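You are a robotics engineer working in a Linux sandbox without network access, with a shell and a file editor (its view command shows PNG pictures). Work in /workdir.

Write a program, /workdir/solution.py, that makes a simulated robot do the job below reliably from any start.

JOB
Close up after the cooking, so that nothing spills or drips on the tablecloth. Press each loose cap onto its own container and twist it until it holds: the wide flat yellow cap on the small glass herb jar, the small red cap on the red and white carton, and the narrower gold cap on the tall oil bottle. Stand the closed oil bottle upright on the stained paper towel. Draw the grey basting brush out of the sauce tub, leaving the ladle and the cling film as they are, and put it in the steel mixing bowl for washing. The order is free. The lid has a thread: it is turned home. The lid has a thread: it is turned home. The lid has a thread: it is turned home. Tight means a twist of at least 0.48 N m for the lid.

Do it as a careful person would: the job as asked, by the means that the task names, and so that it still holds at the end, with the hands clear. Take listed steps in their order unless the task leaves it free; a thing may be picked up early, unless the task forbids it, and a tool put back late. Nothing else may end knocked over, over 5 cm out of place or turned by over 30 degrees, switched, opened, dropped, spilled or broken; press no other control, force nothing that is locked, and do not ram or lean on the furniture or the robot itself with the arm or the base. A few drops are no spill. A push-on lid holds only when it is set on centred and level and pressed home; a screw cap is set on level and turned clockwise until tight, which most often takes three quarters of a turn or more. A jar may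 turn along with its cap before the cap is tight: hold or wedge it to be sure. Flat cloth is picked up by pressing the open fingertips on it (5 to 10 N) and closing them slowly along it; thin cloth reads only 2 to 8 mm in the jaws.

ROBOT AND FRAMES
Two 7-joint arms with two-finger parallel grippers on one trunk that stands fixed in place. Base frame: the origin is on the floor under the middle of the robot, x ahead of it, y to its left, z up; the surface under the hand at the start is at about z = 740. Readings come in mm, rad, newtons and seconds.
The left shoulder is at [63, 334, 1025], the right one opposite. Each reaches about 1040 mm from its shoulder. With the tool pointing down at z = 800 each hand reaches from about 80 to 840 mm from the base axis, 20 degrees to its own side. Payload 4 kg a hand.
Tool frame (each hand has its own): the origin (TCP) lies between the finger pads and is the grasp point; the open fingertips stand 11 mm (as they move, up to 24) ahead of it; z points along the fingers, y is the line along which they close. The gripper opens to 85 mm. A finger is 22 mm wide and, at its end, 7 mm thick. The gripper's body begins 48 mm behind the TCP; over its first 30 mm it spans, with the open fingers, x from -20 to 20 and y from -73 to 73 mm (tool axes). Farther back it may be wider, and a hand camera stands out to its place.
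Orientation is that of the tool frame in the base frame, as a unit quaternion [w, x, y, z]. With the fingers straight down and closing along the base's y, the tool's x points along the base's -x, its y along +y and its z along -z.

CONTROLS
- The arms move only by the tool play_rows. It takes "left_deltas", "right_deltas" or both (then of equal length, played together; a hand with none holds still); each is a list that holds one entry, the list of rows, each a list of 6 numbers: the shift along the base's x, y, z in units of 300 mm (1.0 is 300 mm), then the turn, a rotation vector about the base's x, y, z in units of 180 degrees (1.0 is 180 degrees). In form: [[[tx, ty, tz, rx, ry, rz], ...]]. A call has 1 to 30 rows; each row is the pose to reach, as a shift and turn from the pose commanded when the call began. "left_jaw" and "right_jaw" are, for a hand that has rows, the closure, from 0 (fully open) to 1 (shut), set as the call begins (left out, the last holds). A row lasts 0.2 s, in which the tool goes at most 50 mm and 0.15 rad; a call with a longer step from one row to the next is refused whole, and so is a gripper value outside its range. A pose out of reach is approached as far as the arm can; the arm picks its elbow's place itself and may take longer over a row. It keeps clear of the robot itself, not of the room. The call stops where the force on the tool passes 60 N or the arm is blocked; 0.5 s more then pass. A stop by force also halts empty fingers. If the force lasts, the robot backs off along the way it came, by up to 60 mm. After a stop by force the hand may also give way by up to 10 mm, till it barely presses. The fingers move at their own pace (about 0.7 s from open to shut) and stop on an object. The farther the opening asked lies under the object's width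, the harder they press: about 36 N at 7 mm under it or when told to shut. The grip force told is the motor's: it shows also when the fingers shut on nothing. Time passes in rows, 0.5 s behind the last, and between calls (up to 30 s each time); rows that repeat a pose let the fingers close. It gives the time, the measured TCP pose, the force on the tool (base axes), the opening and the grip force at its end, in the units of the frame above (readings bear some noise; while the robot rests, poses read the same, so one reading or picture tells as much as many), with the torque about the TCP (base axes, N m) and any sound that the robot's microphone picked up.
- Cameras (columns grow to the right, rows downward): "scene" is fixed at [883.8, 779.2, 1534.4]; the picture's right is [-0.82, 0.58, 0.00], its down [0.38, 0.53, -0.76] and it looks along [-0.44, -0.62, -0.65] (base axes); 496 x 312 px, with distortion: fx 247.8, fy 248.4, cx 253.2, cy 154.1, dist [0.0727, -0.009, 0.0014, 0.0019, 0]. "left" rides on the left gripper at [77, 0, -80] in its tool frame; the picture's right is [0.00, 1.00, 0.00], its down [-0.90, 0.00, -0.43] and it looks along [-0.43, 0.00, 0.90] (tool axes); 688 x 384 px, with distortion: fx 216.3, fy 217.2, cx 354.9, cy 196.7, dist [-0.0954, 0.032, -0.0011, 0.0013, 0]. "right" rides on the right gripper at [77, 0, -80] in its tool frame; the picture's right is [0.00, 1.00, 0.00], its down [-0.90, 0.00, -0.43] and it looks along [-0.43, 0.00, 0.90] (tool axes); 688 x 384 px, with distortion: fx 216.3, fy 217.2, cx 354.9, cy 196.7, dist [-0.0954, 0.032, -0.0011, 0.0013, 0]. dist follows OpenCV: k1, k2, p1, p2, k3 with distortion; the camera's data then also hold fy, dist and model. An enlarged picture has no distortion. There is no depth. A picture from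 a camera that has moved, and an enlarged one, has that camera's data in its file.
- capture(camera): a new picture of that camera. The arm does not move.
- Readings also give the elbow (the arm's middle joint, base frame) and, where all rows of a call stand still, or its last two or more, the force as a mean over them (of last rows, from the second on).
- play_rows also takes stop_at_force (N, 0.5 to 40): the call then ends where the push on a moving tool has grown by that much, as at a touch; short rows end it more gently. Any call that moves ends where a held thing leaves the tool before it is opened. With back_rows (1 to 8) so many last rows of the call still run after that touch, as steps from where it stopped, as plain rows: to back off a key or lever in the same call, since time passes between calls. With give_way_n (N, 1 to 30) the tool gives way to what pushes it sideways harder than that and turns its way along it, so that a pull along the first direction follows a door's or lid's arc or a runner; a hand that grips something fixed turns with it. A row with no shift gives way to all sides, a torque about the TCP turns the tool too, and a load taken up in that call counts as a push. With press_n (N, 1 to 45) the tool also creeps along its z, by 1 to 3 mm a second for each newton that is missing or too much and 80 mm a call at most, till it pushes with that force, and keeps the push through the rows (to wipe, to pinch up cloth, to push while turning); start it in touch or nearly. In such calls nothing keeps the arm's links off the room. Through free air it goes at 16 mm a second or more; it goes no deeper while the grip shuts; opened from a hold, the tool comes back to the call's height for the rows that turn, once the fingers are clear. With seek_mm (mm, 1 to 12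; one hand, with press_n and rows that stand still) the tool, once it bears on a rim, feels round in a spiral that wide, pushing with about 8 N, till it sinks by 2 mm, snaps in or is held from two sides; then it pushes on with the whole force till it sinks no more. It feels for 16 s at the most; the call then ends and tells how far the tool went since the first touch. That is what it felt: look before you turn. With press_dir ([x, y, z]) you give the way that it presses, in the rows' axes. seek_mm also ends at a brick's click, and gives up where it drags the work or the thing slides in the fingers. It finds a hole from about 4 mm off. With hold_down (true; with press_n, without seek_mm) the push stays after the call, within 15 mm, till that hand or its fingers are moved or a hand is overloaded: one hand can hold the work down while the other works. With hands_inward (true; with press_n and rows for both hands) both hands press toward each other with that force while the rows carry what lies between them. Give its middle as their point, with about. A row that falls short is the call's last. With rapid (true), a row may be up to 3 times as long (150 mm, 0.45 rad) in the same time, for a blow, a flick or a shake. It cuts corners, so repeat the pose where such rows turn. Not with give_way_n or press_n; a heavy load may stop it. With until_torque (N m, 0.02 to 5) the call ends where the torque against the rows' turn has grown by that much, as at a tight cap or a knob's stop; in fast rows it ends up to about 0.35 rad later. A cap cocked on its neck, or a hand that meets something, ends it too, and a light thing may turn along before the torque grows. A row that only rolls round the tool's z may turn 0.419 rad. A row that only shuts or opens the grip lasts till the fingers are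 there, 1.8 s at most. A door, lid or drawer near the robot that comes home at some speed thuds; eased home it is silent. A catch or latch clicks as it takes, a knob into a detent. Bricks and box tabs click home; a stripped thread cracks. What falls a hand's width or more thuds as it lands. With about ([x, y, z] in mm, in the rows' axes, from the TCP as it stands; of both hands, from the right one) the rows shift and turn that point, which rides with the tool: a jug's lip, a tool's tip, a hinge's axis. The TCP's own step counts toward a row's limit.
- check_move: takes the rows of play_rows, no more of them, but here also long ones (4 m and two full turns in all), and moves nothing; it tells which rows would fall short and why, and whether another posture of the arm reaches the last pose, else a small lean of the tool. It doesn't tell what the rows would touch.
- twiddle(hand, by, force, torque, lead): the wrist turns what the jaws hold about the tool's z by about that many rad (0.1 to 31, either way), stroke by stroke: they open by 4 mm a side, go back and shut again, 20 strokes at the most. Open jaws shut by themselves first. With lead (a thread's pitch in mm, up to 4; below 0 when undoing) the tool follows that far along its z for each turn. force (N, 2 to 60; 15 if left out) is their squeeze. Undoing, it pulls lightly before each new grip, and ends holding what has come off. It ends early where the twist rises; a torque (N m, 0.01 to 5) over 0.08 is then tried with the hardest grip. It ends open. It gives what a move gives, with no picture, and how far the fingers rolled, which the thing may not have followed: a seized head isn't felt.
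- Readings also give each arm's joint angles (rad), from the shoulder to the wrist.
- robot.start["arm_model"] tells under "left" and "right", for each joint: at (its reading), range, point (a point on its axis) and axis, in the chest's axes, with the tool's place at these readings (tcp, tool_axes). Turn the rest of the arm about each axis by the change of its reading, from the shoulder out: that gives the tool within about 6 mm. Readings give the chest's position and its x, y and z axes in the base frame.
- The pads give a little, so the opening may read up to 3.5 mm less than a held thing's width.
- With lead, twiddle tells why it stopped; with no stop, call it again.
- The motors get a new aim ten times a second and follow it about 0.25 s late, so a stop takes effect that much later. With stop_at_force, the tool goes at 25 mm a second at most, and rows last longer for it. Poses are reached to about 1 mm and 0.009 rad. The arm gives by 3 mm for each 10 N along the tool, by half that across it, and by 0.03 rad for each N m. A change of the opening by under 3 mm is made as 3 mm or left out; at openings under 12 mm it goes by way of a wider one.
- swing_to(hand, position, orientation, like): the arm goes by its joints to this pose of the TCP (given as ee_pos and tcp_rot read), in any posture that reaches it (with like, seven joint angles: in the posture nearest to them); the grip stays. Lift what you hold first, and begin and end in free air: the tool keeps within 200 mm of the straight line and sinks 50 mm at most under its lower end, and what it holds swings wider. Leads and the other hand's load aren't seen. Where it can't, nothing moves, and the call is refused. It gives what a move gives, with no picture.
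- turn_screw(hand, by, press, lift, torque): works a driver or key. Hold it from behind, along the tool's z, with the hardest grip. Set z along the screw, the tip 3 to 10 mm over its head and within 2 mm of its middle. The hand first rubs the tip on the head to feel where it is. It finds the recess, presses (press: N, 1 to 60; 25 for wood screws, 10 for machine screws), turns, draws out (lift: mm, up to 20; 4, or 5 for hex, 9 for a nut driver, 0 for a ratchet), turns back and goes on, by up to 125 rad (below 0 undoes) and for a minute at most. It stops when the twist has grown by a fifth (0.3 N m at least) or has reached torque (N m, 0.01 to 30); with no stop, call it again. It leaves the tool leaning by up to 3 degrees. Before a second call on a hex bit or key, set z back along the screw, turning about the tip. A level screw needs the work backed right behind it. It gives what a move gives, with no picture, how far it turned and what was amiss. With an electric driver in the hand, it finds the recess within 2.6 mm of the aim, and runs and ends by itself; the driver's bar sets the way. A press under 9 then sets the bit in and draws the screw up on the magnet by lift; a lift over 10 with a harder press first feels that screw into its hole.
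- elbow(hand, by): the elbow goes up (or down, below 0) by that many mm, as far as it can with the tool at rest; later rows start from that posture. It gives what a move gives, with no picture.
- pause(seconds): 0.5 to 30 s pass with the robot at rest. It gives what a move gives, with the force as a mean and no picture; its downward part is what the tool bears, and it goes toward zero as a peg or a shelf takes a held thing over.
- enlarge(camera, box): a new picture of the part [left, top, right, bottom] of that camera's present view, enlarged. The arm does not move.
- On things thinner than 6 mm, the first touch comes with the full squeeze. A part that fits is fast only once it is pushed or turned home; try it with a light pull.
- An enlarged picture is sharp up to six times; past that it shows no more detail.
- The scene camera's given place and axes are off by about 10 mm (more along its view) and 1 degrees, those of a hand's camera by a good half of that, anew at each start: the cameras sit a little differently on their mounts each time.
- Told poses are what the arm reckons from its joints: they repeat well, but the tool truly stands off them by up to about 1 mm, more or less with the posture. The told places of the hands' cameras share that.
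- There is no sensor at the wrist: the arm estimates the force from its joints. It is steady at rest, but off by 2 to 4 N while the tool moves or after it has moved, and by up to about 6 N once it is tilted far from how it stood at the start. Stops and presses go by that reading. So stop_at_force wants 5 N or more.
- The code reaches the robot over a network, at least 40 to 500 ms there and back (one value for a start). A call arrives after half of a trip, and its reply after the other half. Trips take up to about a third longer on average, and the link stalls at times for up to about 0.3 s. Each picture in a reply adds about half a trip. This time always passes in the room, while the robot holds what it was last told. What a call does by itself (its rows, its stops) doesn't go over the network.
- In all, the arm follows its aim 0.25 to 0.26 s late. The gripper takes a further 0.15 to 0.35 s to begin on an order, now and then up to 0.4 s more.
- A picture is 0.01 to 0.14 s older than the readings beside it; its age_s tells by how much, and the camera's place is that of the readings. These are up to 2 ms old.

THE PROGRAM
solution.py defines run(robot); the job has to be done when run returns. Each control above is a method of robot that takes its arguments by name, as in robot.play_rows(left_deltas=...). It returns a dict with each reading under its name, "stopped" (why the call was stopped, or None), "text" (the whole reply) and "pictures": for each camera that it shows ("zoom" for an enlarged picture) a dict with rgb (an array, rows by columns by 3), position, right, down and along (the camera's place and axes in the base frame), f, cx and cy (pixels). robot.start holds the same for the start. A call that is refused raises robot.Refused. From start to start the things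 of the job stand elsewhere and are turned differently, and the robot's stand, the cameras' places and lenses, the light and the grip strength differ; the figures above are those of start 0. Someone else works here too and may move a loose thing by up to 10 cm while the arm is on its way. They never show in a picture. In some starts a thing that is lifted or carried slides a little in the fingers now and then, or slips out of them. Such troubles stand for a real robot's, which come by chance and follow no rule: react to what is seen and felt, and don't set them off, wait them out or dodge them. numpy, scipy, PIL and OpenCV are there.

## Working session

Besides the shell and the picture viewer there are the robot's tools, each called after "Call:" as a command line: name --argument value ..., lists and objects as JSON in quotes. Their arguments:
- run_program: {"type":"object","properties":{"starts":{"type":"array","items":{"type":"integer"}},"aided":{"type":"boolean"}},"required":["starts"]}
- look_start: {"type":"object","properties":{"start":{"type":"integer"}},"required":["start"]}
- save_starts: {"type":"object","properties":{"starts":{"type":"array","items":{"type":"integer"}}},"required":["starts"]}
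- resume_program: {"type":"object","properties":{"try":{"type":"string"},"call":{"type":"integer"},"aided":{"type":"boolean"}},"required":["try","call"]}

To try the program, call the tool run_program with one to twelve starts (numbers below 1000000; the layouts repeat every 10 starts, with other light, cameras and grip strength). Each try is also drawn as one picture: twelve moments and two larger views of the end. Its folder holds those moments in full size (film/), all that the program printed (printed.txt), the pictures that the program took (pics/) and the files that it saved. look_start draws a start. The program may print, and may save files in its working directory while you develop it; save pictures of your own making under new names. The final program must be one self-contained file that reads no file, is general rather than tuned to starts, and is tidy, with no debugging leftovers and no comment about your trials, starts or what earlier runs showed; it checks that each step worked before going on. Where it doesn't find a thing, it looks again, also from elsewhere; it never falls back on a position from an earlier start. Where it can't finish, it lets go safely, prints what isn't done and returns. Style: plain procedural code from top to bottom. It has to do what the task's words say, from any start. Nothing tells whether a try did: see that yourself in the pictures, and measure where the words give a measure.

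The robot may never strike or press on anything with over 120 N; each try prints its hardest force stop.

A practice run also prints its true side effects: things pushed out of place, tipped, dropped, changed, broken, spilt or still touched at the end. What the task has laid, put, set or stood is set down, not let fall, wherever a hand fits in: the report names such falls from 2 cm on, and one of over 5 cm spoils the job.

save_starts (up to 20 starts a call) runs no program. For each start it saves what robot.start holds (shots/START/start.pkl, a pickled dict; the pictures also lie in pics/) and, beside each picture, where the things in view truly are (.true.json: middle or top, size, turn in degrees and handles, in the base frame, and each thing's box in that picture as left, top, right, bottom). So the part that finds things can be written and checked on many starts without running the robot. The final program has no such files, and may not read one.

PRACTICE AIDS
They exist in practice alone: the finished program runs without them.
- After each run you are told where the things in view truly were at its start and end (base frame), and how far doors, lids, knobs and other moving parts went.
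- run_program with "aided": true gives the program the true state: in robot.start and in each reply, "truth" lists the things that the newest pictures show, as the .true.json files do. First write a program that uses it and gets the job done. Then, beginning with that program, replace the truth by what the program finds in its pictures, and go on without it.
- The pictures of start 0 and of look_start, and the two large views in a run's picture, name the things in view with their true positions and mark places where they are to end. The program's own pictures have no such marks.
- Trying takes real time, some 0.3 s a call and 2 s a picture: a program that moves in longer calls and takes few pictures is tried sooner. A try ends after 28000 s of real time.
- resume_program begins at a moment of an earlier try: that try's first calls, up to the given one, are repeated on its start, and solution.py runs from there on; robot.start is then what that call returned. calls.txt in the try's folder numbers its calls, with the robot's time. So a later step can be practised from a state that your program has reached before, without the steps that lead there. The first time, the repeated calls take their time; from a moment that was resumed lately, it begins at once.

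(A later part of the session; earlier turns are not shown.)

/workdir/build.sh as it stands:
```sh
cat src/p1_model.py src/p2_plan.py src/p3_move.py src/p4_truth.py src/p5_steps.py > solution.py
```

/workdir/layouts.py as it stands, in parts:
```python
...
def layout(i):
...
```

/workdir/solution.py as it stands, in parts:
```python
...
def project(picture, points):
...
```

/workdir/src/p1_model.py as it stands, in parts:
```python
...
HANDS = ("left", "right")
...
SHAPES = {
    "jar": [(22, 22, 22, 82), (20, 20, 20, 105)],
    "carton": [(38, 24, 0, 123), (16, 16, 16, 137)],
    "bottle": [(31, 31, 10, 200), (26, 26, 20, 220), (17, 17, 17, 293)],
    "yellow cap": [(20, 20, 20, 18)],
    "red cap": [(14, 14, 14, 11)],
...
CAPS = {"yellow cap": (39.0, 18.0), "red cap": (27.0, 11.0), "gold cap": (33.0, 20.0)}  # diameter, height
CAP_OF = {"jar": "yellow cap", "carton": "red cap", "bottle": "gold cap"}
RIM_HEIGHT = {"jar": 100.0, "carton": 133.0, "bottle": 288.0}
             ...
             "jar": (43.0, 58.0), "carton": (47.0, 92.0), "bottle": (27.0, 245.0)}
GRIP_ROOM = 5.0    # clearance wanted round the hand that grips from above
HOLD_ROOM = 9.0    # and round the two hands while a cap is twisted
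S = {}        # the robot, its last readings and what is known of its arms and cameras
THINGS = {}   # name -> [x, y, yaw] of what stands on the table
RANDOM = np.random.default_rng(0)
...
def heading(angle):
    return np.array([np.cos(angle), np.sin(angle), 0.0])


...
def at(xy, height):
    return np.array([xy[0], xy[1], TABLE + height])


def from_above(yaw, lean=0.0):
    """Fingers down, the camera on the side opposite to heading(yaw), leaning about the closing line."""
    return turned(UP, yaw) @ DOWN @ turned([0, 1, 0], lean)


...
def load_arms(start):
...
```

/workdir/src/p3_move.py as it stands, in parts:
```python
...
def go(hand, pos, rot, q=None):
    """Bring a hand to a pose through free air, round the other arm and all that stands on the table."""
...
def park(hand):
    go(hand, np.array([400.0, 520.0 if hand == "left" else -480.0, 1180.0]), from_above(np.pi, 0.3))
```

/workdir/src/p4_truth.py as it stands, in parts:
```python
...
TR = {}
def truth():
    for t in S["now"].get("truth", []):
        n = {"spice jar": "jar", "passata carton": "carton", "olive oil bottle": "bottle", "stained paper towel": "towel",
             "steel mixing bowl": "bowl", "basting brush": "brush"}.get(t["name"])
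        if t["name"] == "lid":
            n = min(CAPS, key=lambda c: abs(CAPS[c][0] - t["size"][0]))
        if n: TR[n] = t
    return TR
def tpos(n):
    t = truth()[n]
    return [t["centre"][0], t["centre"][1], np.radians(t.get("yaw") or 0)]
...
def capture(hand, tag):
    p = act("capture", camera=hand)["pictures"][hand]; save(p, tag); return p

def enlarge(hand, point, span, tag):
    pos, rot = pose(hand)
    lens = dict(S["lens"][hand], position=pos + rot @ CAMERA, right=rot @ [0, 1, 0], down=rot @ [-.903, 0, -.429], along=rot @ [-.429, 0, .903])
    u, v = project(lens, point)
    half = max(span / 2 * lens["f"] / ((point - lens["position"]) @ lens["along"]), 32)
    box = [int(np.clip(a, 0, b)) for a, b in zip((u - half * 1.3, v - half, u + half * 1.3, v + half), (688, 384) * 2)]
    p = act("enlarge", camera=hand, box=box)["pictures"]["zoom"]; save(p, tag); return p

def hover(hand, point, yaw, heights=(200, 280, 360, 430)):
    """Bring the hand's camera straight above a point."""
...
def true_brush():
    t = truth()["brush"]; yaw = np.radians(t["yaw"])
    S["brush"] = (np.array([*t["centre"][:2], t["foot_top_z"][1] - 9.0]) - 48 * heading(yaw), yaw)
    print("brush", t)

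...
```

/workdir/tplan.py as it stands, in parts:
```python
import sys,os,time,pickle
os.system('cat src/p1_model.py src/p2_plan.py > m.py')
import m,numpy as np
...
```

View /workdir/v/a.png

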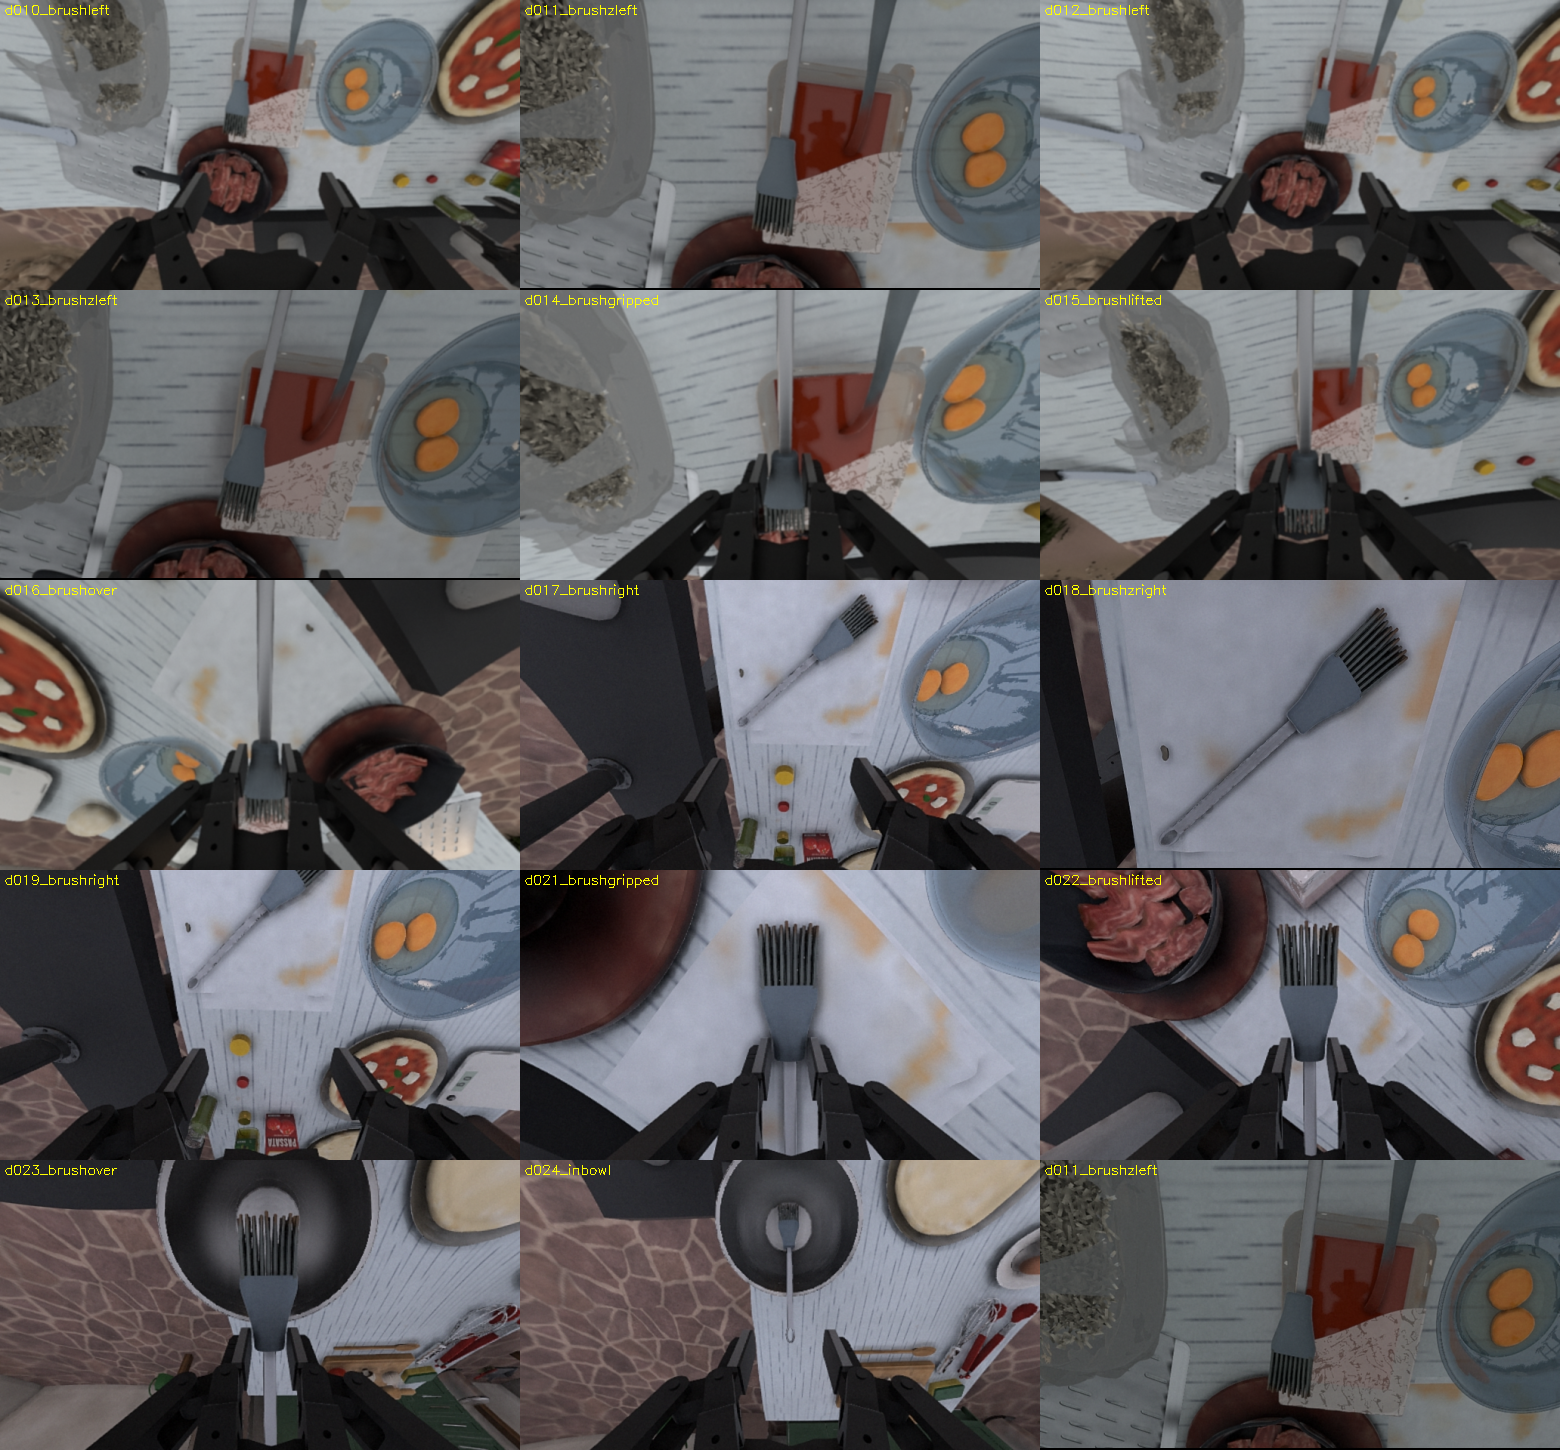

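View /workdir/v/b.png

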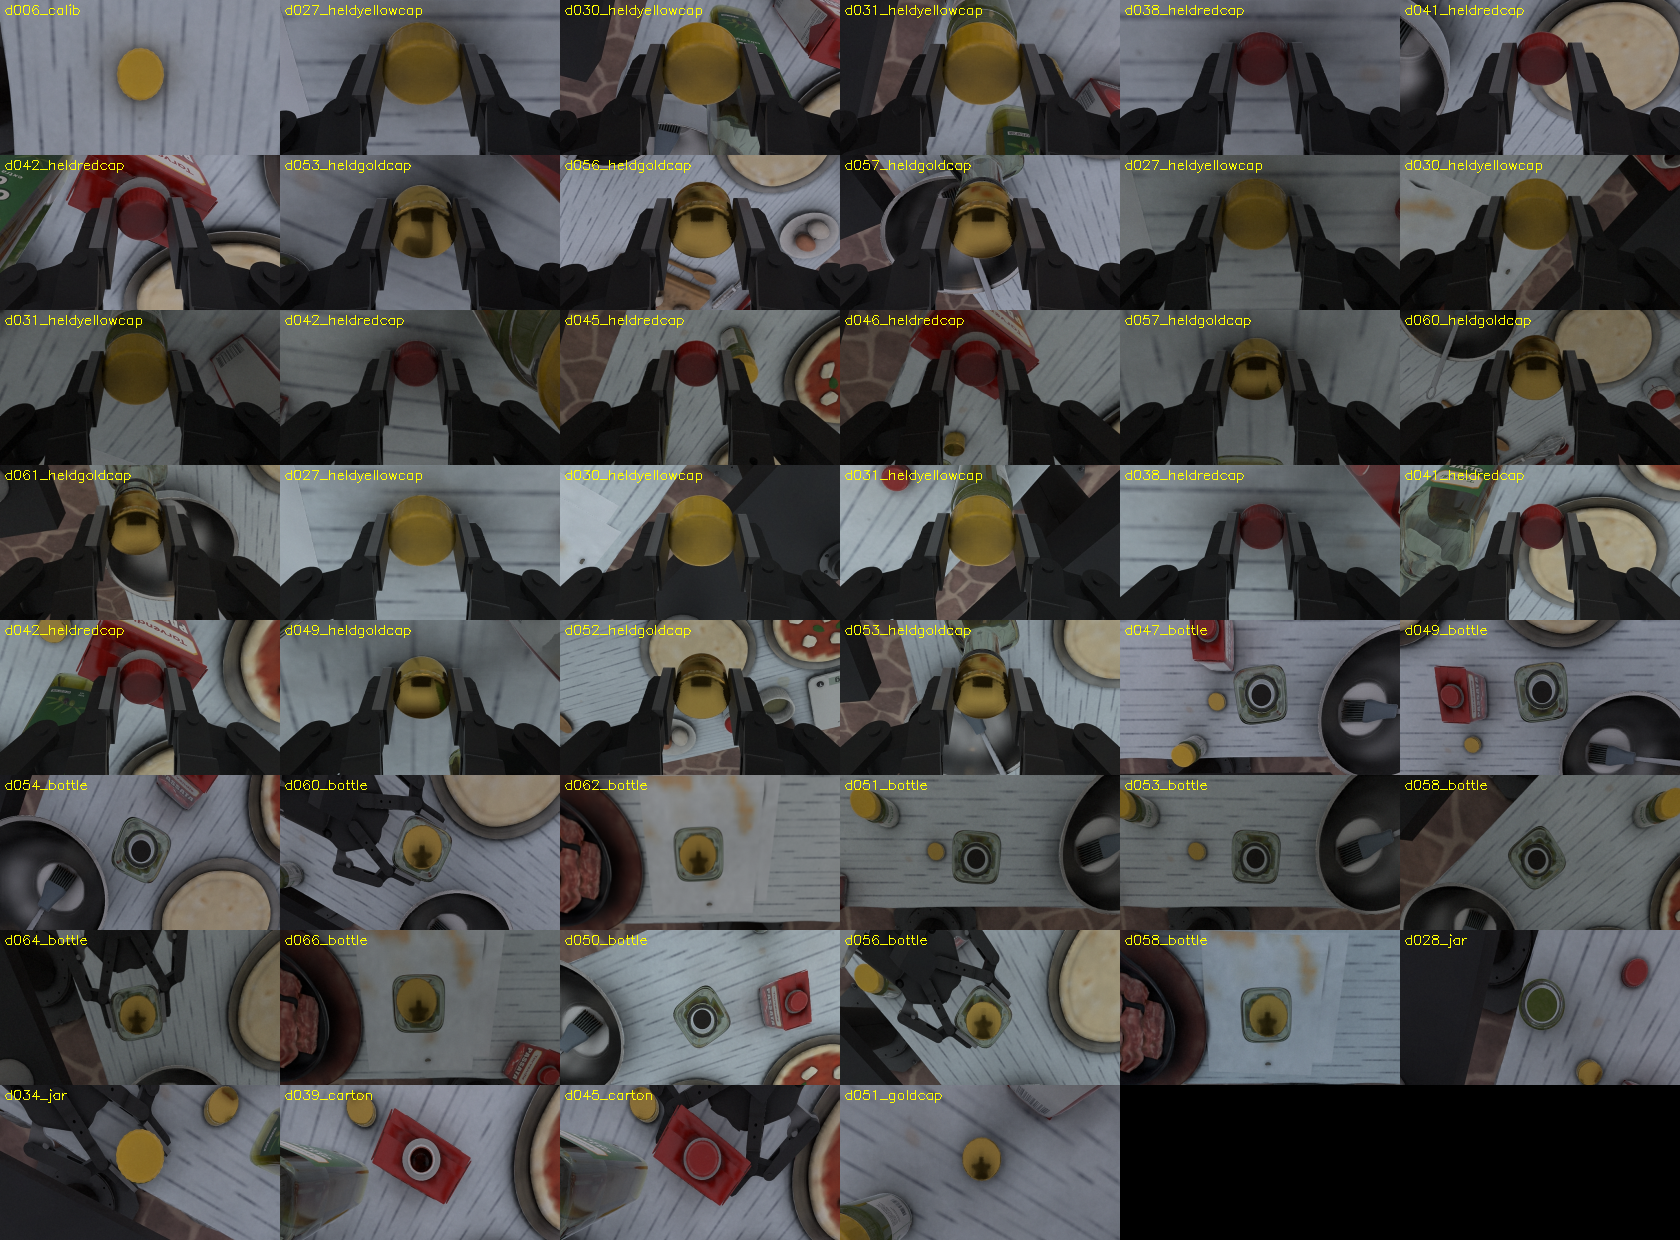

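```bash
cd /workdir && python3 - <<'E'
s=open('src/p3_move.py').read()
s=s.replace('''np.array([400.0, 520.0 if hand == "left" else -480.0, 1180.0]), from_above(np.pi, 0.3))''','''np.array(LOOKOUTS[hand][0], float), from_above(np.pi, 0.3))''')
open('src/p3_move.py','w').write(s)
s=open('src/p1_model.py').read()
s=s.replace('GRIP_ROOM = 5.0','LOOKOUTS = {"left": [(400, 520, 1180), (380, 290, 1180)], "right": [(320, -500, 1180), (320, -270, 1180), (320, -40, 1180)]}\nGRIP_ROOM = 5.0')
open('src/p1_model.py','w').write(s)
E
grep -n LOOKOUTS src/*.py | cut -c1-80
cat > src/data.py <<'E'


def note(*a): pass
def run(robot):
    S.update(robot=robot, now=robot.start, lens={hand: robot.start["pictures"][hand] for hand in HANDS}, edge=250.0, middle=0.0, closed=[], homes={})
    load_arms(robot.start); truth()
    SHAPES["slab"] = [(500, 1000, 0, 300)]; THINGS["slab"] = [700, 0, 0]
    for hand in HANDS:
        for p in LOOKOUTS[hand][::-1]:
            go(hand, np.array(p, float), from_above(np.pi, 0.3)); capture(hand, "survey" + hand)
    del THINGS["slab"]
    dx, dy = np.array(tpos("towel")[:2]) - (358, 238)
    S.update(edge=215 + dx, middle=dy)
    for n, y in zip(CAPS, (20, -80, -200)):
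        TR.setdefault(n, {"centre": [330 + dx, y + dy, 0]})
    for n in list(CAPS) + list(CAP_OF) + ["towel", "bowl"]: THINGS[n] = tpos(n)
    true_brush()
    jit = lambda: np.r_[RANDOM.normal(0, 3, 2), 0]
    for hand in HANDS:
        point = at(THINGS["yellow cap"], 18)
        for height, yaw in ((400, 1.57), (200, 1.57), (200, -1.57), (400, -1.57)):
            hover(hand, point + jit(), np.pi + yaw, (height, height + 60, height + 160)); enlarge(hand, point, 120, "calib" + hand)
        if hand == "left":
            neck, yaw = S["brush"]
            for k in (-60, 60):
                hover(hand, neck + heading(yaw + np.pi / 2) * k, np.pi, (260, 340)); enlarge(hand, neck, 240, "brushzleft")
            park(hand)
    for n in list(CAPS)[1:] + list(CAP_OF):
        p = at(THINGS[n], CAPS[n][1] if n in CAPS else RIM_HEIGHT[n])
        hover("right", p + jit(), RANDOM.uniform(1.5, 4.7)); enlarge("right", p, 130, n)
    hover("right", at(THINGS["bowl"], 110), np.pi, (280, 360)); capture("right", "bowl")
    for n in THINGS:
        if np.hypot(*np.subtract(tpos(n), THINGS[n])[:2]) > 5: print("MOVED", n, THINGS[n], tpos(n))
E
cat src/p1_model.py src/p2_plan.py src/p3_move.py src/p4_truth.py src/data.py > solution.py; export OMP_NUM_THREADS=1; for i in 0 3 7; do python3 fake.py $i | tail -3 | cut -c1-200; done
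```

```text
src/p1_model.py:42:LOOKOUTS = {"left": [(400, 520, 1180), (380, 290, 1180)], "ri
src/p3_move.py:136:    go(hand, np.array(LOOKOUTS[hand][0], float), from_above(n
brush {'name': 'basting brush', 'centre': [639.0, 443.0, 840.0], 'size': [0], 'yaw': np.float64(-10.886198107485642), 'foot_top_z': [np.float64(831.0), np.float64(849.0)]}
brush {'name': 'basting brush', 'centre': [639.0, 393.0, 840.0], 'size': [0], 'yaw': np.float64(-10.886198107485642), 'foot_top_z': [np.float64(831.0), np.float64(849.0)]}
brush {'name': 'basting brush', 'centre': [739.0, 443.0, 840.0], 'size': [0], 'yaw': np.float64(-10.886198107485642), 'foot_top_z': [np.float64(831.0), np.float64(849.0)]}
```

Call:
run_program --starts '[20,21,22,23,24,25,26,27,28,29,31,33]' --aided true

```text
start 20: the program ran to its end; ended at 113 s after 55 calls; force stops 0; side effects: none; picture: runs/014_start20/film.png
truly, at the start (base frame, mm): spice jar middle [244.0, -149.0, 790.0], turned -22.0 degrees; passata carton middle [419.0, -215.0, 806.0], turned 0.0 degrees; olive oil bottle middle [337.0, -285.0, 884.0], turned -173.0 degrees; stained paper towel middle [358.0, 238.0, 741.0], its own corners [[233.0, 123.0, 740.0], [483.0, 125.0, 741.0], [482.0, 353.0, 740.0], [230.0, 351.0, 740.0]], 100% lying open; basting brush middle [639.0, 443.0, 837.0], turned -11.0 degrees; steel mixing bowl middle [313.0, -490.0, 795.0], turned 4.0 degrees; lid middle [330.0, -200.0, 750.0], turned 0.0 degrees; lid middle [330.0, 20.0, 749.0], turned 0.0 degrees; piece of mozzarella middle [594.0, -25.0, 754.0], turned 167.0 degrees
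truly, at the end (base frame, mm): spice jar middle [244.0, -149.0, 790.0], turned -22.0 degrees; passata carton middle [419.0, -215.0, 806.0], turned 0.0 degrees; olive oil bottle middle [337.0, -285.0, 884.0], turned -173.0 degrees; stained paper towel middle [358.0, 238.0, 741.0], its own corners [[233.0, 123.0, 740.0], [483.0, 125.0, 741.0], [482.0, 353.0, 740.0], [230.0, 351.0, 740.0]], 100% lying open; basting brush middle [639.0, 443.0, 837.0], turned -11.0 degrees; steel mixing bowl middle [313.0, -490.0, 795.0], turned 4.0 degrees; cling film middle [537.0, 411.0, 817.0], turned -7.0 degrees; cast-iron skillet middle [360.0, 570.0, 783.0], turned 73.0 degrees; bacon rasher middle [400.0, 475.0, 765.0]; bacon rasher middle [347.0, 536.0, 765.0]; bacon rasher middle [361.0, 575.0, 764.0]; bacon rasher middle [318.0, 500.0, 765.0]; lid middle [330.0, -200.0, 750.0], turned 0.0 degrees; bacon rasher middle [330.0, 457.0, 764.0]; round wooden board middle [345.0, 508.0, 748.0], turned 20.0 degrees
brush {'name': 'basting brush', 'centre': [639.0, 443.0, 837.0], 'size': [270.0, 41.0, 18.0], 'yaw': -11.0, 'tilt': 3, 'foot_top_z': [821.0, 853.0]}

start 21: the program ran to its end; ended at 95 s after 54 calls; force stops 0; side effects: none; picture: runs/014_start21/film.png
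truly, at the start (base frame, mm): spice jar middle [368.0, -206.0, 790.0], turned -68.0 degrees; passata carton middle [519.0, -216.0, 806.0], turned -134.0 degrees; olive oil bottle middle [508.0, -356.0, 884.0], turned -141.0 degrees; stained paper towel middle [458.0, 188.0, 741.0], its own corners [[333.0, 73.0, 740.0], [583.0, 75.0, 741.0], [582.0, 303.0, 740.0], [330.0, 301.0, 740.0]], 100% lying open; basting brush middle [739.0, 393.0, 837.0], turned -11.0 degrees; steel mixing bowl middle [419.0, -608.0, 795.0], turned -101.0 degrees; lid middle [430.0, -30.0, 749.0], turned 0.0 degrees; lid middle [430.0, -130.0, 745.0], turned 0.0 degrees
truly, at the end (base frame, mm): spice jar middle [368.0, -206.0, 790.0], turned -68.0 degrees; passata carton middle [519.0, -216.0, 806.0], turned -134.0 degrees; olive oil bottle middle [508.0, -356.0, 884.0], turned -141.0 degrees; stained paper towel middle [458.0, 188.0, 741.0], its own corners [[333.0, 73.0, 740.0], [583.0, 75.0, 741.0], [582.0, 303.0, 740.0], [330.0, 301.0, 740.0]], 100% lying open; basting brush middle [739.0, 393.0, 837.0], turned -11.0 degrees; steel mixing bowl middle [419.0, -608.0, 795.0], turned -101.0 degrees; cast-iron skillet middle [460.0, 520.0, 783.0], turned 73.0 degrees; bacon rasher middle [447.0, 486.0, 765.0]; bacon rasher middle [461.0, 525.0, 764.0]; bacon rasher middle [418.0, 450.0, 765.0]; bacon rasher middle [430.0, 407.0, 764.0]; bacon rasher middle [500.0, 425.0, 765.0]; round wooden board middle [445.0, 458.0, 748.0], turned 20.0 degrees; cling film middle [637.0, 361.0, 817.0], turned -7.0 degrees
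brush {'name': 'basting brush', 'centre': [739.0, 393.0, 837.0], 'size': [270.0, 41.0, 18.0], 'yaw': -11.0, 'tilt': 3, 'foot_top_z': [821.0, 853.0]}

start 22: the program ran to its end; ended at 123 s after 57 calls; force stops 0; side effects: none; picture: runs/014_start22/film.png
truly, at the start (base frame, mm): spice jar middle [316.0, 14.0, 790.0], turned -137.0 degrees; passata carton middle [373.0, -86.0, 806.0], turned -9.0 degrees; olive oil bottle middle [441.0, -223.0, 884.0], turned -81.0 degrees; stained paper towel middle [408.0, 288.0, 741.0], its own corners [[283.0, 173.0, 740.0], [533.0, 175.0, 741.0], [532.0, 403.0, 740.0], [280.0, 401.0, 740.0]], 100% lying open; basting brush middle [689.0, 493.0, 837.0], turned -11.0 degrees; steel mixing bowl middle [357.0, -475.0, 795.0], turned 171.0 degrees; clean paper towel middle [428.0, 255.0, 740.0], its own corners [[314.0, 140.0, 740.0], [542.0, 140.0, 740.0], [542.0, 370.0, 740.0], [314.0, 370.0, 740.0]], 100% lying open; lid middle [380.0, 70.0, 749.0], turned 0.0 degrees; lid middle [380.0, -150.0, 750.0], turned 0.0 degrees; glass bowl middle [633.0, 271.0, 783.0], turned 0.0 degrees; cling film middle [587.0, 461.0, 817.0], turned -7.0 degrees; egg yolk middle [607.0, 260.0, 749.0]; lid middle [380.0, -30.0, 745.0], turned 0.0 degrees
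truly, at the end (base frame, mm): spice jar middle [316.0, 14.0, 790.0], turned -137.0 degrees; passata carton middle [373.0, -86.0, 806.0], turned -9.0 degrees; olive oil bottle middle [441.0, -223.0, 884.0], turned -81.0 degrees; stained paper towel middle [408.0, 288.0, 741.0], its own corners [[283.0, 173.0, 740.0], [533.0, 175.0, 741.0], [532.0, 403.0, 740.0], [280.0, 401.0, 740.0]], 100% lying open; basting brush middle [689.0, 493.0, 837.0], turned -11.0 degrees; steel mixing bowl middle [357.0, -475.0, 795.0], turned 171.0 degrees; cling film middle [587.0, 461.0, 817.0], turned -7.0 degrees; cast-iron skillet middle [410.0, 620.0, 783.0], turned 73.0 degrees; bacon rasher middle [380.0, 507.0, 764.0]; bacon rasher middle [368.0, 550.0, 765.0]; bacon rasher middle [450.0, 525.0, 765.0]; bacon rasher middle [397.0, 586.0, 765.0]; bacon rasher middle [411.0, 625.0, 764.0]; round wooden board middle [395.0, 558.0, 748.0], turned 20.0 degrees
brush {'name': 'basting brush', 'centre': [689.0, 493.0, 837.0], 'size': [270.0, 41.0, 18.0], 'yaw': -11.0, 'tilt': 3, 'foot_top_z': [821.0, 853.0]}

start 23: the program ran to its end; ended at 102 s after 55 calls; force stops 0; side effects: none; picture: runs/014_start23/film.png
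truly, at the start (base frame, mm): spice jar middle [248.0, -180.0, 790.0], turned -1.0 degrees; passata carton middle [390.0, -132.0, 806.0], turned -89.0 degrees; olive oil bottle middle [268.0, -439.0, 884.0], turned -24.0 degrees; stained paper towel middle [358.0, 188.0, 741.0], its own corners [[233.0, 73.0, 740.0], [483.0, 75.0, 741.0], [482.0, 303.0, 740.0], [230.0, 301.0, 740.0]], 100% lying open; basting brush middle [639.0, 393.0, 837.0], turned -11.0 degrees; steel mixing bowl middle [348.0, -651.0, 795.0], turned -174.0 degrees; lid middle [330.0, -30.0, 749.0], turned 0.0 degrees; piece of mozzarella middle [594.0, -75.0, 754.0], turned 167.0 degrees; piece of mozzarella middle [573.0, -141.0, 754.0], turned 114.0 degrees; lid middle [330.0, -130.0, 745.0], turned 0.0 degrees; basil leaf middle [604.0, -159.0, 752.0], turned 140.0 degrees; piece of mozzarella middle [634.0, -123.0, 754.0], turned 160.0 degrees; piece of mozzarella middle [659.0, -59.0, 754.0], turned 3.0 degrees; margherita pizza middle [640.0, -125.0, 750.0], turned 40.0 degrees; piece of mozzarella middle [620.0, -191.0, 754.0], turned 71.0 degrees; pizza pan middle [640.0, -125.0, 747.0], turned 0.0 degrees
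truly, at the end (base frame, mm): spice jar middle [248.0, -180.0, 790.0], turned -1.0 degrees; passata carton middle [390.0, -132.0, 806.0], turned -89.0 degrees; olive oil bottle middle [268.0, -439.0, 884.0], turned -24.0 degrees; stained paper towel middle [358.0, 188.0, 741.0], its own corners [[233.0, 73.0, 740.0], [483.0, 75.0, 741.0], [482.0, 303.0, 740.0], [230.0, 301.0, 740.0]], 100% lying open; basting brush middle [639.0, 393.0, 837.0], turned -11.0 degrees; steel mixing bowl middle [348.0, -651.0, 795.0], turned -174.0 degrees; cling film middle [537.0, 361.0, 817.0], turned -7.0 degrees; cast-iron skillet middle [360.0, 520.0, 783.0], turned 73.0 degrees; bacon rasher middle [361.0, 525.0, 764.0]; bacon rasher middle [347.0, 486.0, 765.0]; bacon rasher middle [400.0, 425.0, 765.0]; bacon rasher middle [318.0, 450.0, 765.0]; bacon rasher middle [330.0, 407.0, 764.0]; round wooden board middle [345.0, 458.0, 748.0], turned 20.0 degrees
brush {'name': 'basting brush', 'centre': [639.0, 393.0, 837.0], 'size': [270.0, 41.0, 18.0], 'yaw': -11.0, 'tilt': 3, 'foot_top_z': [821.0, 853.0]}

start 24: the program ran to its end; ended at 116 s after 55 calls; force stops 0; side effects: none; picture: runs/014_start24/film.png
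truly, at the start (base frame, mm): spice jar middle [444.0, -62.0, 790.0], turned -18.0 degrees; passata carton middle [308.0, -64.0, 806.0], turned 167.0 degrees; olive oil bottle middle [370.0, -230.0, 884.0], turned 86.0 degrees; stained paper towel middle [408.0, 288.0, 741.0], its own corners [[283.0, 173.0, 740.0], [533.0, 175.0, 741.0], [532.0, 403.0, 740.0], [280.0, 401.0, 740.0]], 100% lying open; basting brush middle [689.0, 493.0, 837.0], turned -11.0 degrees; steel mixing bowl middle [392.0, -478.0, 795.0], turned 82.0 degrees; lid middle [380.0, 70.0, 749.0], turned 0.0 degrees; lid middle [380.0, -30.0, 745.0], turned 0.0 degrees; clean paper towel middle [428.0, 255.0, 740.0], its own corners [[314.0, 140.0, 740.0], [542.0, 140.0, 740.0], [542.0, 370.0, 740.0], [314.0, 370.0, 740.0]], 100% lying open
truly, at the end (base frame, mm): spice jar middle [444.0, -62.0, 790.0], turned -18.0 degrees; passata carton middle [308.0, -64.0, 806.0], turned 167.0 degrees; olive oil bottle middle [370.0, -230.0, 884.0], turned 86.0 degrees; stained paper towel middle [408.0, 288.0, 741.0], its own corners [[283.0, 173.0, 740.0], [533.0, 175.0, 741.0], [532.0, 403.0, 740.0], [280.0, 401.0, 740.0]], 100% lying open; basting brush middle [689.0, 493.0, 837.0], turned -11.0 degrees; steel mixing bowl middle [392.0, -478.0, 795.0], turned 82.0 degrees; cling film middle [587.0, 461.0, 817.0], turned -7.0 degrees; cast-iron skillet middle [410.0, 620.0, 783.0], turned 73.0 degrees; bacon rasher middle [380.0, 507.0, 764.0]; bacon rasher middle [368.0, 550.0, 765.0]; bacon rasher middle [450.0, 525.0, 765.0]; bacon rasher middle [397.0, 586.0, 765.0]; bacon rasher middle [411.0, 625.0, 764.0]; round wooden board middle [395.0, 558.0, 748.0], turned 20.0 degrees; lid middle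 [380.0, -150.0, 750.0], turned 0.0 degrees
brush {'name': 'basting brush', 'centre': [689.0, 493.0, 837.0], 'size': [270.0, 41.0, 18.0], 'yaw': -11.0, 'tilt': 3, 'foot_top_z': [821.0, 853.0]}

start 25: the program ran to its end; ended at 101 s after 55 calls; force stops 0; side effects: none; picture: runs/014_start25/film.png
truly, at the start (base frame, mm): spice jar middle [248.0, -51.0, 790.0], turned 111.0 degrees; passata carton middle [404.0, -38.0, 806.0], turned -120.0 degrees; olive oil bottle middle [286.0, -297.0, 884.0], turned -30.0 degrees; stained paper towel middle [358.0, 238.0, 741.0], its own corners [[233.0, 123.0, 740.0], [483.0, 125.0, 741.0], [482.0, 353.0, 740.0], [230.0, 351.0, 740.0]], 100% lying open; basting brush middle [639.0, 443.0, 837.0], turned -11.0 degrees; steel mixing bowl middle [315.0, -559.0, 795.0], turned 171.0 degrees; lid middle [330.0, -200.0, 750.0], turned 0.0 degrees; lid middle [330.0, 20.0, 749.0], turned 0.0 degrees; clean paper towel middle [378.0, 205.0, 740.0], its own corners [[264.0, 90.0, 740.0], [492.0, 90.0, 740.0], [492.0, 320.0, 740.0], [264.0, 320.0, 740.0]], 100% lying open; lid middle [330.0, -80.0, 745.0], turned 0.0 degrees; glass bowl middle [583.0, 221.0, 783.0], turned 0.0 degrees; egg yolk middle [557.0, 210.0, 749.0]
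truly, at the end (base frame, mm): spice jar middle [248.0, -51.0, 790.0], turned 111.0 degrees; passata carton middle [404.0, -38.0, 806.0], turned -120.0 degrees; olive oil bottle middle [286.0, -297.0, 884.0], turned -30.0 degrees; stained paper towel middle [358.0, 238.0, 741.0], its own corners [[233.0, 123.0, 740.0], [483.0, 125.0, 741.0], [482.0, 353.0, 740.0], [230.0, 351.0, 740.0]], 100% lying open; basting brush middle [639.0, 443.0, 837.0], turned -11.0 degrees; steel mixing bowl middle [315.0, -559.0, 795.0], turned 171.0 degrees; cling film middle [537.0, 411.0, 817.0], turned -7.0 degrees; cast-iron skillet middle [360.0, 570.0, 783.0], turned 73.0 degrees; bacon rasher middle [400.0, 475.0, 765.0]; bacon rasher middle [347.0, 536.0, 765.0]; bacon rasher middle [361.0, 575.0, 764.0]; bacon rasher middle [318.0, 500.0, 765.0]; bacon rasher middle [330.0, 457.0, 764.0]; round wooden board middle [345.0, 508.0, 748.0], turned 20.0 degrees
brush {'name': 'basting brush', 'centre': [639.0, 443.0, 837.0], 'size': [270.0, 41.0, 18.0], 'yaw': -11.0, 'tilt': 3, 'foot_top_z': [821.0, 853.0]}

start 26: the program ran to its end; ended at 99 s after 55 calls; force stops 0; side effects: none; picture: runs/014_start26/film.png
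truly, at the start (base frame, mm): spice jar middle [388.0, -91.0, 790.0], turned -69.0 degrees; passata carton middle [271.0, -173.0, 806.0], turned -79.0 degrees; olive oil bottle middle [334.0, -276.0, 884.0], turned 14.0 degrees; stained paper towel middle [358.0, 238.0, 741.0], its own corners [[233.0, 123.0, 740.0], [483.0, 125.0, 741.0], [482.0, 353.0, 740.0], [230.0, 351.0, 740.0]], 100% lying open; basting brush middle [639.0, 443.0, 837.0], turned -11.0 degrees; steel mixing bowl middle [353.0, -538.0, 795.0], turned 180.0 degrees; lid middle [330.0, 20.0, 749.0], turned 0.0 degrees; piece of mozzarella middle [594.0, -25.0, 754.0], turned 167.0 degrees; piece of mozzarella middle [573.0, -91.0, 754.0], turned 114.0 degrees; glass bowl middle [583.0, 221.0, 783.0], turned 0.0 degrees
truly, at the end (base frame, mm): spice jar middle [388.0, -91.0, 790.0], turned -69.0 degrees; passata carton middle [271.0, -173.0, 806.0], turned -79.0 degrees; olive oil bottle middle [334.0, -276.0, 884.0], turned 14.0 degrees; stained paper towel middle [358.0, 238.0, 741.0], its own corners [[233.0, 123.0, 740.0], [483.0, 125.0, 741.0], [482.0, 353.0, 740.0], [230.0, 351.0, 740.0]], 100% lying open; basting brush middle [639.0, 443.0, 837.0], turned -11.0 degrees; steel mixing bowl middle [353.0, -538.0, 795.0], turned 180.0 degrees; cling film middle [537.0, 411.0, 817.0], turned -7.0 degrees; cast-iron skillet middle [360.0, 570.0, 783.0], turned 73.0 degrees; bacon rasher middle [400.0, 475.0, 765.0]; bacon rasher middle [347.0, 536.0, 765.0]; bacon rasher middle [361.0, 575.0, 764.0]; bacon rasher middle [318.0, 500.0, 765.0]; bacon rasher middle [330.0, 457.0, 764.0]; round wooden board middle [345.0, 508.0, 748.0], turned 20.0 degrees
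brush {'name': 'basting brush', 'centre': [639.0, 443.0, 837.0], 'size': [270.0, 41.0, 18.0], 'yaw': -11.0, 'tilt': 3, 'foot_top_z': [821.0, 853.0]}

start 27: the program ran to its end; ended at 103 s after 55 calls; force stops 0; side effects: none; picture: runs/014_start27/film.png
truly, at the start (base frame, mm): spice jar middle [530.0, -122.0, 790.0], turned 30.0 degrees; passata carton middle [349.0, -287.0, 806.0], turned -158.0 degrees; olive oil bottle middle [526.0, -240.0, 884.0], turned -84.0 degrees; stained paper towel middle [458.0, 238.0, 741.0], its own corners [[333.0, 123.0, 740.0], [583.0, 125.0, 741.0], [582.0, 353.0, 740.0], [330.0, 351.0, 740.0]], 100% lying open; basting brush middle [739.0, 443.0, 837.0], turned -11.0 degrees; steel mixing bowl middle [428.0, -612.0, 795.0], turned 173.0 degrees; lid middle [430.0, -200.0, 750.0], turned 0.0 degrees; lid middle [430.0, 20.0, 749.0], turned 0.0 degrees; lid middle [430.0, -80.0, 745.0], turned 0.0 degrees
truly, at the end (base frame, mm): spice jar middle [530.0, -122.0, 790.0], turned 30.0 degrees; passata carton middle [349.0, -287.0, 806.0], turned -158.0 degrees; olive oil bottle middle [526.0, -240.0, 884.0], turned -84.0 degrees; stained paper towel middle [458.0, 238.0, 741.0], its own corners [[333.0, 123.0, 740.0], [583.0, 125.0, 741.0], [582.0, 353.0, 740.0], [330.0, 351.0, 740.0]], 100% lying open; basting brush middle [739.0, 443.0, 837.0], turned -11.0 degrees; steel mixing bowl middle [428.0, -612.0, 795.0], turned 173.0 degrees; cast-iron skillet middle [460.0, 570.0, 783.0], turned 73.0 degrees; bacon rasher middle [418.0, 500.0, 765.0]; bacon rasher middle [447.0, 536.0, 765.0]; bacon rasher middle [430.0, 457.0, 764.0]; bacon rasher middle [461.0, 575.0, 764.0]; bacon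 rasher middle [500.0, 475.0, 765.0]; cling film middle [637.0, 411.0, 817.0], turned -7.0 degrees; round wooden board middle [445.0, 508.0, 748.0], turned 20.0 degrees
brush {'name': 'basting brush', 'centre': [739.0, 443.0, 837.0], 'size': [270.0, 41.0, 18.0], 'yaw': -11.0, 'tilt': 3, 'foot_top_z': [821.0, 853.0]}

start 28: the program ran to its end; ended at 113 s after 56 calls; force stops 0; side effects: none; picture: runs/014_start28/film.png
truly, at the start (base frame, mm): spice jar middle [319.0, -84.0, 790.0], turned -123.0 degrees; passata carton middle [460.0, -90.0, 806.0], turned 0.0 degrees; olive oil bottle middle [435.0, -233.0, 884.0], turned -164.0 degrees; stained paper towel middle [408.0, 288.0, 741.0], its own corners [[283.0, 173.0, 740.0], [533.0, 175.0, 741.0], [532.0, 403.0, 740.0], [280.0, 401.0, 740.0]], 100% lying open; basting brush middle [689.0, 493.0, 837.0], turned -11.0 degrees; steel mixing bowl middle [385.0, -477.0, 795.0], turned -8.0 degrees; lid middle [380.0, 70.0, 749.0], turned 0.0 degrees; lid middle [380.0, -30.0, 745.0], turned 0.0 degrees; lid middle [380.0, -150.0, 750.0], turned 0.0 degrees; clean paper towel middle [428.0, 255.0, 740.0], its own corners [[314.0, 140.0, 740.0], [542.0, 140.0, 740.0], [542.0, 370.0, 740.0], [314.0, 370.0, 740.0]], 100% lying open
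truly, at the end (base frame, mm): spice jar middle [319.0, -84.0, 790.0], turned -123.0 degrees; passata carton middle [460.0, -90.0, 806.0], turned 0.0 degrees; olive oil bottle middle [435.0, -233.0, 884.0], turned -164.0 degrees; stained paper towel middle [408.0, 288.0, 741.0], its own corners [[283.0, 173.0, 740.0], [533.0, 175.0, 741.0], [532.0, 403.0, 740.0], [280.0, 401.0, 740.0]], 100% lying open; basting brush middle [689.0, 493.0, 837.0], turned -11.0 degrees; steel mixing bowl middle [385.0, -477.0, 795.0], turned -8.0 degrees; cling film middle [587.0, 461.0, 817.0], turned -7.0 degrees; cast-iron skillet middle [410.0, 620.0, 783.0], turned 73.0 degrees; bacon rasher middle [380.0, 507.0, 764.0]; bacon rasher middle [368.0, 550.0, 765.0]; bacon rasher middle [450.0, 525.0, 765.0]; bacon rasher middle [397.0, 586.0, 765.0]; bacon rasher middle [411.0, 625.0, 764.0]; round wooden board middle [395.0, 558.0, 748.0], turned 20.0 degrees; lid middle [380.0, -150.0, 750.0], turned 0.0 degrees
brush {'name': 'basting brush', 'centre': [689.0, 493.0, 837.0], 'size': [270.0, 41.0, 18.0], 'yaw': -11.0, 'tilt': 3, 'foot_top_z': [821.0, 853.0]}

start 29: the program ran to its end; ended at 104 s after 55 calls; force stops 0; side effects: none; picture: runs/014_start29/film.png
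truly, at the start (base frame, mm): spice jar middle [378.0, -140.0, 790.0], turned 41.0 degrees; passata carton middle [460.0, -140.0, 806.0], turned 0.0 degrees; olive oil bottle middle [377.0, -314.0, 884.0], turned 20.0 degrees; stained paper towel middle [408.0, 238.0, 741.0], its own corners [[283.0, 123.0, 740.0], [533.0, 125.0, 741.0], [532.0, 353.0, 740.0], [280.0, 351.0, 740.0]], 100% lying open; basting brush middle [689.0, 443.0, 837.0], turned -11.0 degrees; steel mixing bowl middle [397.0, -516.0, 795.0], turned -83.0 degrees; lid middle [380.0, 20.0, 749.0], turned 0.0 degrees; lid middle [380.0, -200.0, 750.0], turned 0.0 degrees; lid middle [380.0, -80.0, 745.0], turned 0.0 degrees; clean paper towel middle [428.0, 205.0, 740.0], its own corners [[314.0, 90.0, 740.0], [542.0, 90.0, 740.0], [542.0, 320.0, 740.0], [314.0, 320.0, 740.0]], 100% lying open
truly, at the end (base frame, mm): spice jar middle [378.0, -140.0, 790.0], turned 41.0 degrees; passata carton middle [460.0, -140.0, 806.0], turned 0.0 degrees; olive oil bottle middle [377.0, -314.0, 884.0], turned 20.0 degrees; stained paper towel middle [408.0, 238.0, 741.0], its own corners [[283.0, 123.0, 740.0], [533.0, 125.0, 741.0], [532.0, 353.0, 740.0], [280.0, 351.0, 740.0]], 100% lying open; basting brush middle [689.0, 443.0, 837.0], turned -11.0 degrees; steel mixing bowl middle [397.0, -516.0, 795.0], turned -83.0 degrees; cast-iron skillet middle [410.0, 570.0, 783.0], turned 73.0 degrees; cling film middle [587.0, 411.0, 817.0], turned -7.0 degrees; bacon rasher middle [397.0, 536.0, 765.0]; bacon rasher middle [368.0, 500.0, 765.0]; bacon rasher middle [411.0, 575.0, 764.0]; bacon rasher middle [450.0, 475.0, 765.0]; bacon rasher middle [380.0, 457.0, 764.0]; round wooden board middle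 [395.0, 508.0, 748.0], turned 20.0 degrees; lid middle [380.0, -200.0, 750.0], turned 0.0 degrees
brush {'name': 'basting brush', 'centre': [689.0, 443.0, 837.0], 'size': [270.0, 41.0, 18.0], 'yaw': -11.0, 'tilt': 3, 'foot_top_z': [821.0, 853.0]}

start 31: the program ran to its end; ended at 102 s after 55 calls; force stops 0; side effects: none; picture: runs/014_start31/film.png
truly, at the start (base frame, mm): spice jar middle [368.0, -206.0, 790.0], turned -68.0 degrees; passata carton middle [519.0, -216.0, 806.0], turned -134.0 degrees; olive oil bottle middle [508.0, -356.0, 884.0], turned -141.0 degrees; stained paper towel middle [458.0, 188.0, 741.0], its own corners [[333.0, 73.0, 740.0], [583.0, 75.0, 741.0], [582.0, 303.0, 740.0], [330.0, 301.0, 740.0]], 100% lying open; basting brush middle [739.0, 393.0, 837.0], turned -11.0 degrees; steel mixing bowl middle [419.0, -608.0, 795.0], turned -101.0 degrees; lid middle [430.0, -30.0, 749.0], turned 0.0 degrees; lid middle [430.0, -130.0, 745.0], turned 0.0 degrees; lid middle [430.0, -250.0, 750.0], turned 0.0 degrees; clean paper towel middle [478.0, 155.0, 740.0], its own corners [[364.0, 40.0, 740.0], [592.0, 40.0, 740.0], [592.0, 270.0, 740.0], [364.0, 270.0, 740.0]], 100% lying open
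truly, at the end (base frame, mm): spice jar middle [368.0, -206.0, 790.0], turned -68.0 degrees; passata carton middle [519.0, -216.0, 806.0], turned -134.0 degrees; olive oil bottle middle [508.0, -356.0, 884.0], turned -141.0 degrees; stained paper towel middle [458.0, 188.0, 741.0], its own corners [[333.0, 73.0, 740.0], [583.0, 75.0, 741.0], [582.0, 303.0, 740.0], [330.0, 301.0, 740.0]], 100% lying open; basting brush middle [739.0, 393.0, 837.0], turned -11.0 degrees; steel mixing bowl middle [419.0, -608.0, 795.0], turned -101.0 degrees; cast-iron skillet middle [460.0, 520.0, 783.0], turned 73.0 degrees; bacon rasher middle [447.0, 486.0, 765.0]; bacon rasher middle [461.0, 525.0, 764.0]; bacon rasher middle [418.0, 450.0, 765.0]; bacon rasher middle [430.0, 407.0, 764.0]; bacon rasher middle [500.0, 425.0, 765.0]; round wooden board middle [445.0, 458.0, 748.0], turned 20.0 degrees; cling film middle [637.0, 361.0, 817.0], turned -7.0 degrees
brush {'name': 'basting brush', 'centre': [739.0, 393.0, 837.0], 'size': [270.0, 41.0, 18.0], 'yaw': -11.0, 'tilt': 3, 'foot_top_z': [821.0, 853.0]}

start 33: the program ran to its end; ended at 100 s after 53 calls; force stops 0; side effects: none; picture: runs/014_start33/film.png
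truly, at the start (base frame, mm): spice jar middle [248.0, -180.0, 790.0], turned -1.0 degrees; passata carton middle [390.0, -132.0, 806.0], turned -89.0 degrees; olive oil bottle middle [268.0, -439.0, 884.0], turned -24.0 degrees; stained paper towel middle [358.0, 188.0, 741.0], its own corners [[233.0, 73.0, 740.0], [483.0, 75.0, 741.0], [482.0, 303.0, 740.0], [230.0, 301.0, 740.0]], 100% lying open; basting brush middle [639.0, 393.0, 837.0], turned -11.0 degrees; steel mixing bowl middle [348.0, -651.0, 795.0], turned -174.0 degrees; lid middle [330.0, -30.0, 749.0], turned 0.0 degrees
truly, at the end (base frame, mm): spice jar middle [248.0, -180.0, 790.0], turned -1.0 degrees; passata carton middle [390.0, -132.0, 806.0], turned -89.0 degrees; olive oil bottle middle [268.0, -439.0, 884.0], turned -24.0 degrees; stained paper towel middle [358.0, 188.0, 741.0], its own corners [[233.0, 73.0, 740.0], [483.0, 75.0, 741.0], [482.0, 303.0, 740.0], [230.0, 301.0, 740.0]], 100% lying open; basting brush middle [639.0, 393.0, 837.0], turned -11.0 degrees; steel mixing bowl middle [348.0, -651.0, 795.0], turned -174.0 degrees; cling film middle [537.0, 361.0, 817.0], turned -7.0 degrees; cast-iron skillet middle [360.0, 520.0, 783.0], turned 73.0 degrees; bacon rasher middle [361.0, 525.0, 764.0]; bacon rasher middle [347.0, 486.0, 765.0]; bacon rasher middle [400.0, 425.0, 765.0]; bacon rasher middle [318.0, 450.0, 765.0]; bacon rasher middle [330.0, 407.0, 764.0]; round wooden board middle [345.0, 458.0, 748.0], turned 20.0 degrees
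brush {'name': 'basting brush', 'centre': [639.0, 393.0, 837.0], 'size': [270.0, 41.0, 18.0], 'yaw': -11.0, 'tilt': 3, 'foot_top_z': [821.0, 853.0]}
```

```bash
cd /workdir; ls runs/014_start20 | tr '\n' ' '; cat > ds.py <<'E'
import pickle,glob,numpy as np,cv2
from layouts import layout
def load(run,pat='*'):
    out=[]
    for f in sorted(glob.glob(f'{run}/d???_{pat}.pkl')):
        d=pickle.load(open(f,'rb')); d['f']=f
        d['pic']={k:(np.array(v) if isinstance(v,(list,tuple)) else v) for k,v in d['pic'].items()}
        out.append(d)
    return out
RUNS=sorted(glob.glob('runs/014_start*'))
def start(run): return int(run.split('start')[1].split('_')[0])
def grid(ims,cols):
    ims=list(ims); h=max(i.shape[0] for i in ims); w=max(i.shape[1] for i in ims)
    ims=[np.pad(i,((0,h-i.shape[0]),(0,w-i.shape[1]),(0,0))) for i in ims]
    while len(ims)%cols: ims.append(np.zeros_like(ims[0]))
    return np.vstack([np.hstack(ims[i:i+cols]) for i in range(0,len(ims),cols)])
E
python3 - <<'E'
from ds import *
import solution as m
rows={n:[] for n in ('calibright','redcap','goldcap','jar','carton','bottle')}
for r in RUNS:
    T=layout(start(r)%10)
    for tag,name,h in (('calibright','yellow cap',18),('redcap','red cap',11),('goldcap','gold cap',20),('jar','jar',100),('carton','carton',133),('bottle','bottle',288)):
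        d=load(r,tag); d=d[1] if len(d)>1 else d[0]; p=d['pic']
        g=np.arange(-27,27,0.4); P=np.stack(np.broadcast_arrays(T[name][0]-g[:,None],T[name][1]-g[None],740.+h),-1)
        uv=m.project(p,P).astype(np.float32); im=cv2.remap(p['rgb'],uv[...,0],uv[...,1],1)
        im=np.clip(im*(200/np.percentile(p['rgb'][...,1],80)),0,255).astype(np.uint8)
        rows[tag].append(im[...,::-1])
cv2.imwrite('v/a.png',grid(sum(rows.values(),[]),12))
E
```

```text
calls.txt d001_surveyleft.pkl d002_surveyleft.pkl d003_surveyright.pkl d004_surveyright.pkl d005_surveyright.pkl d006_calibleft.pkl d007_calibleft.pkl d008_calibleft.pkl d009_calibleft.pkl d010_brushzleft.pkl d011_brushzleft.pkl d012_calibright.pkl d013_calibright.pkl d014_calibright.pkl d015_calibright.pkl d016_redcap.pkl d017_goldcap.pkl d018_jar.pkl d019_carton.pkl d020_bottle.pkl d021_bowl.pkl film film.png pics printed.txt solution.py 
```

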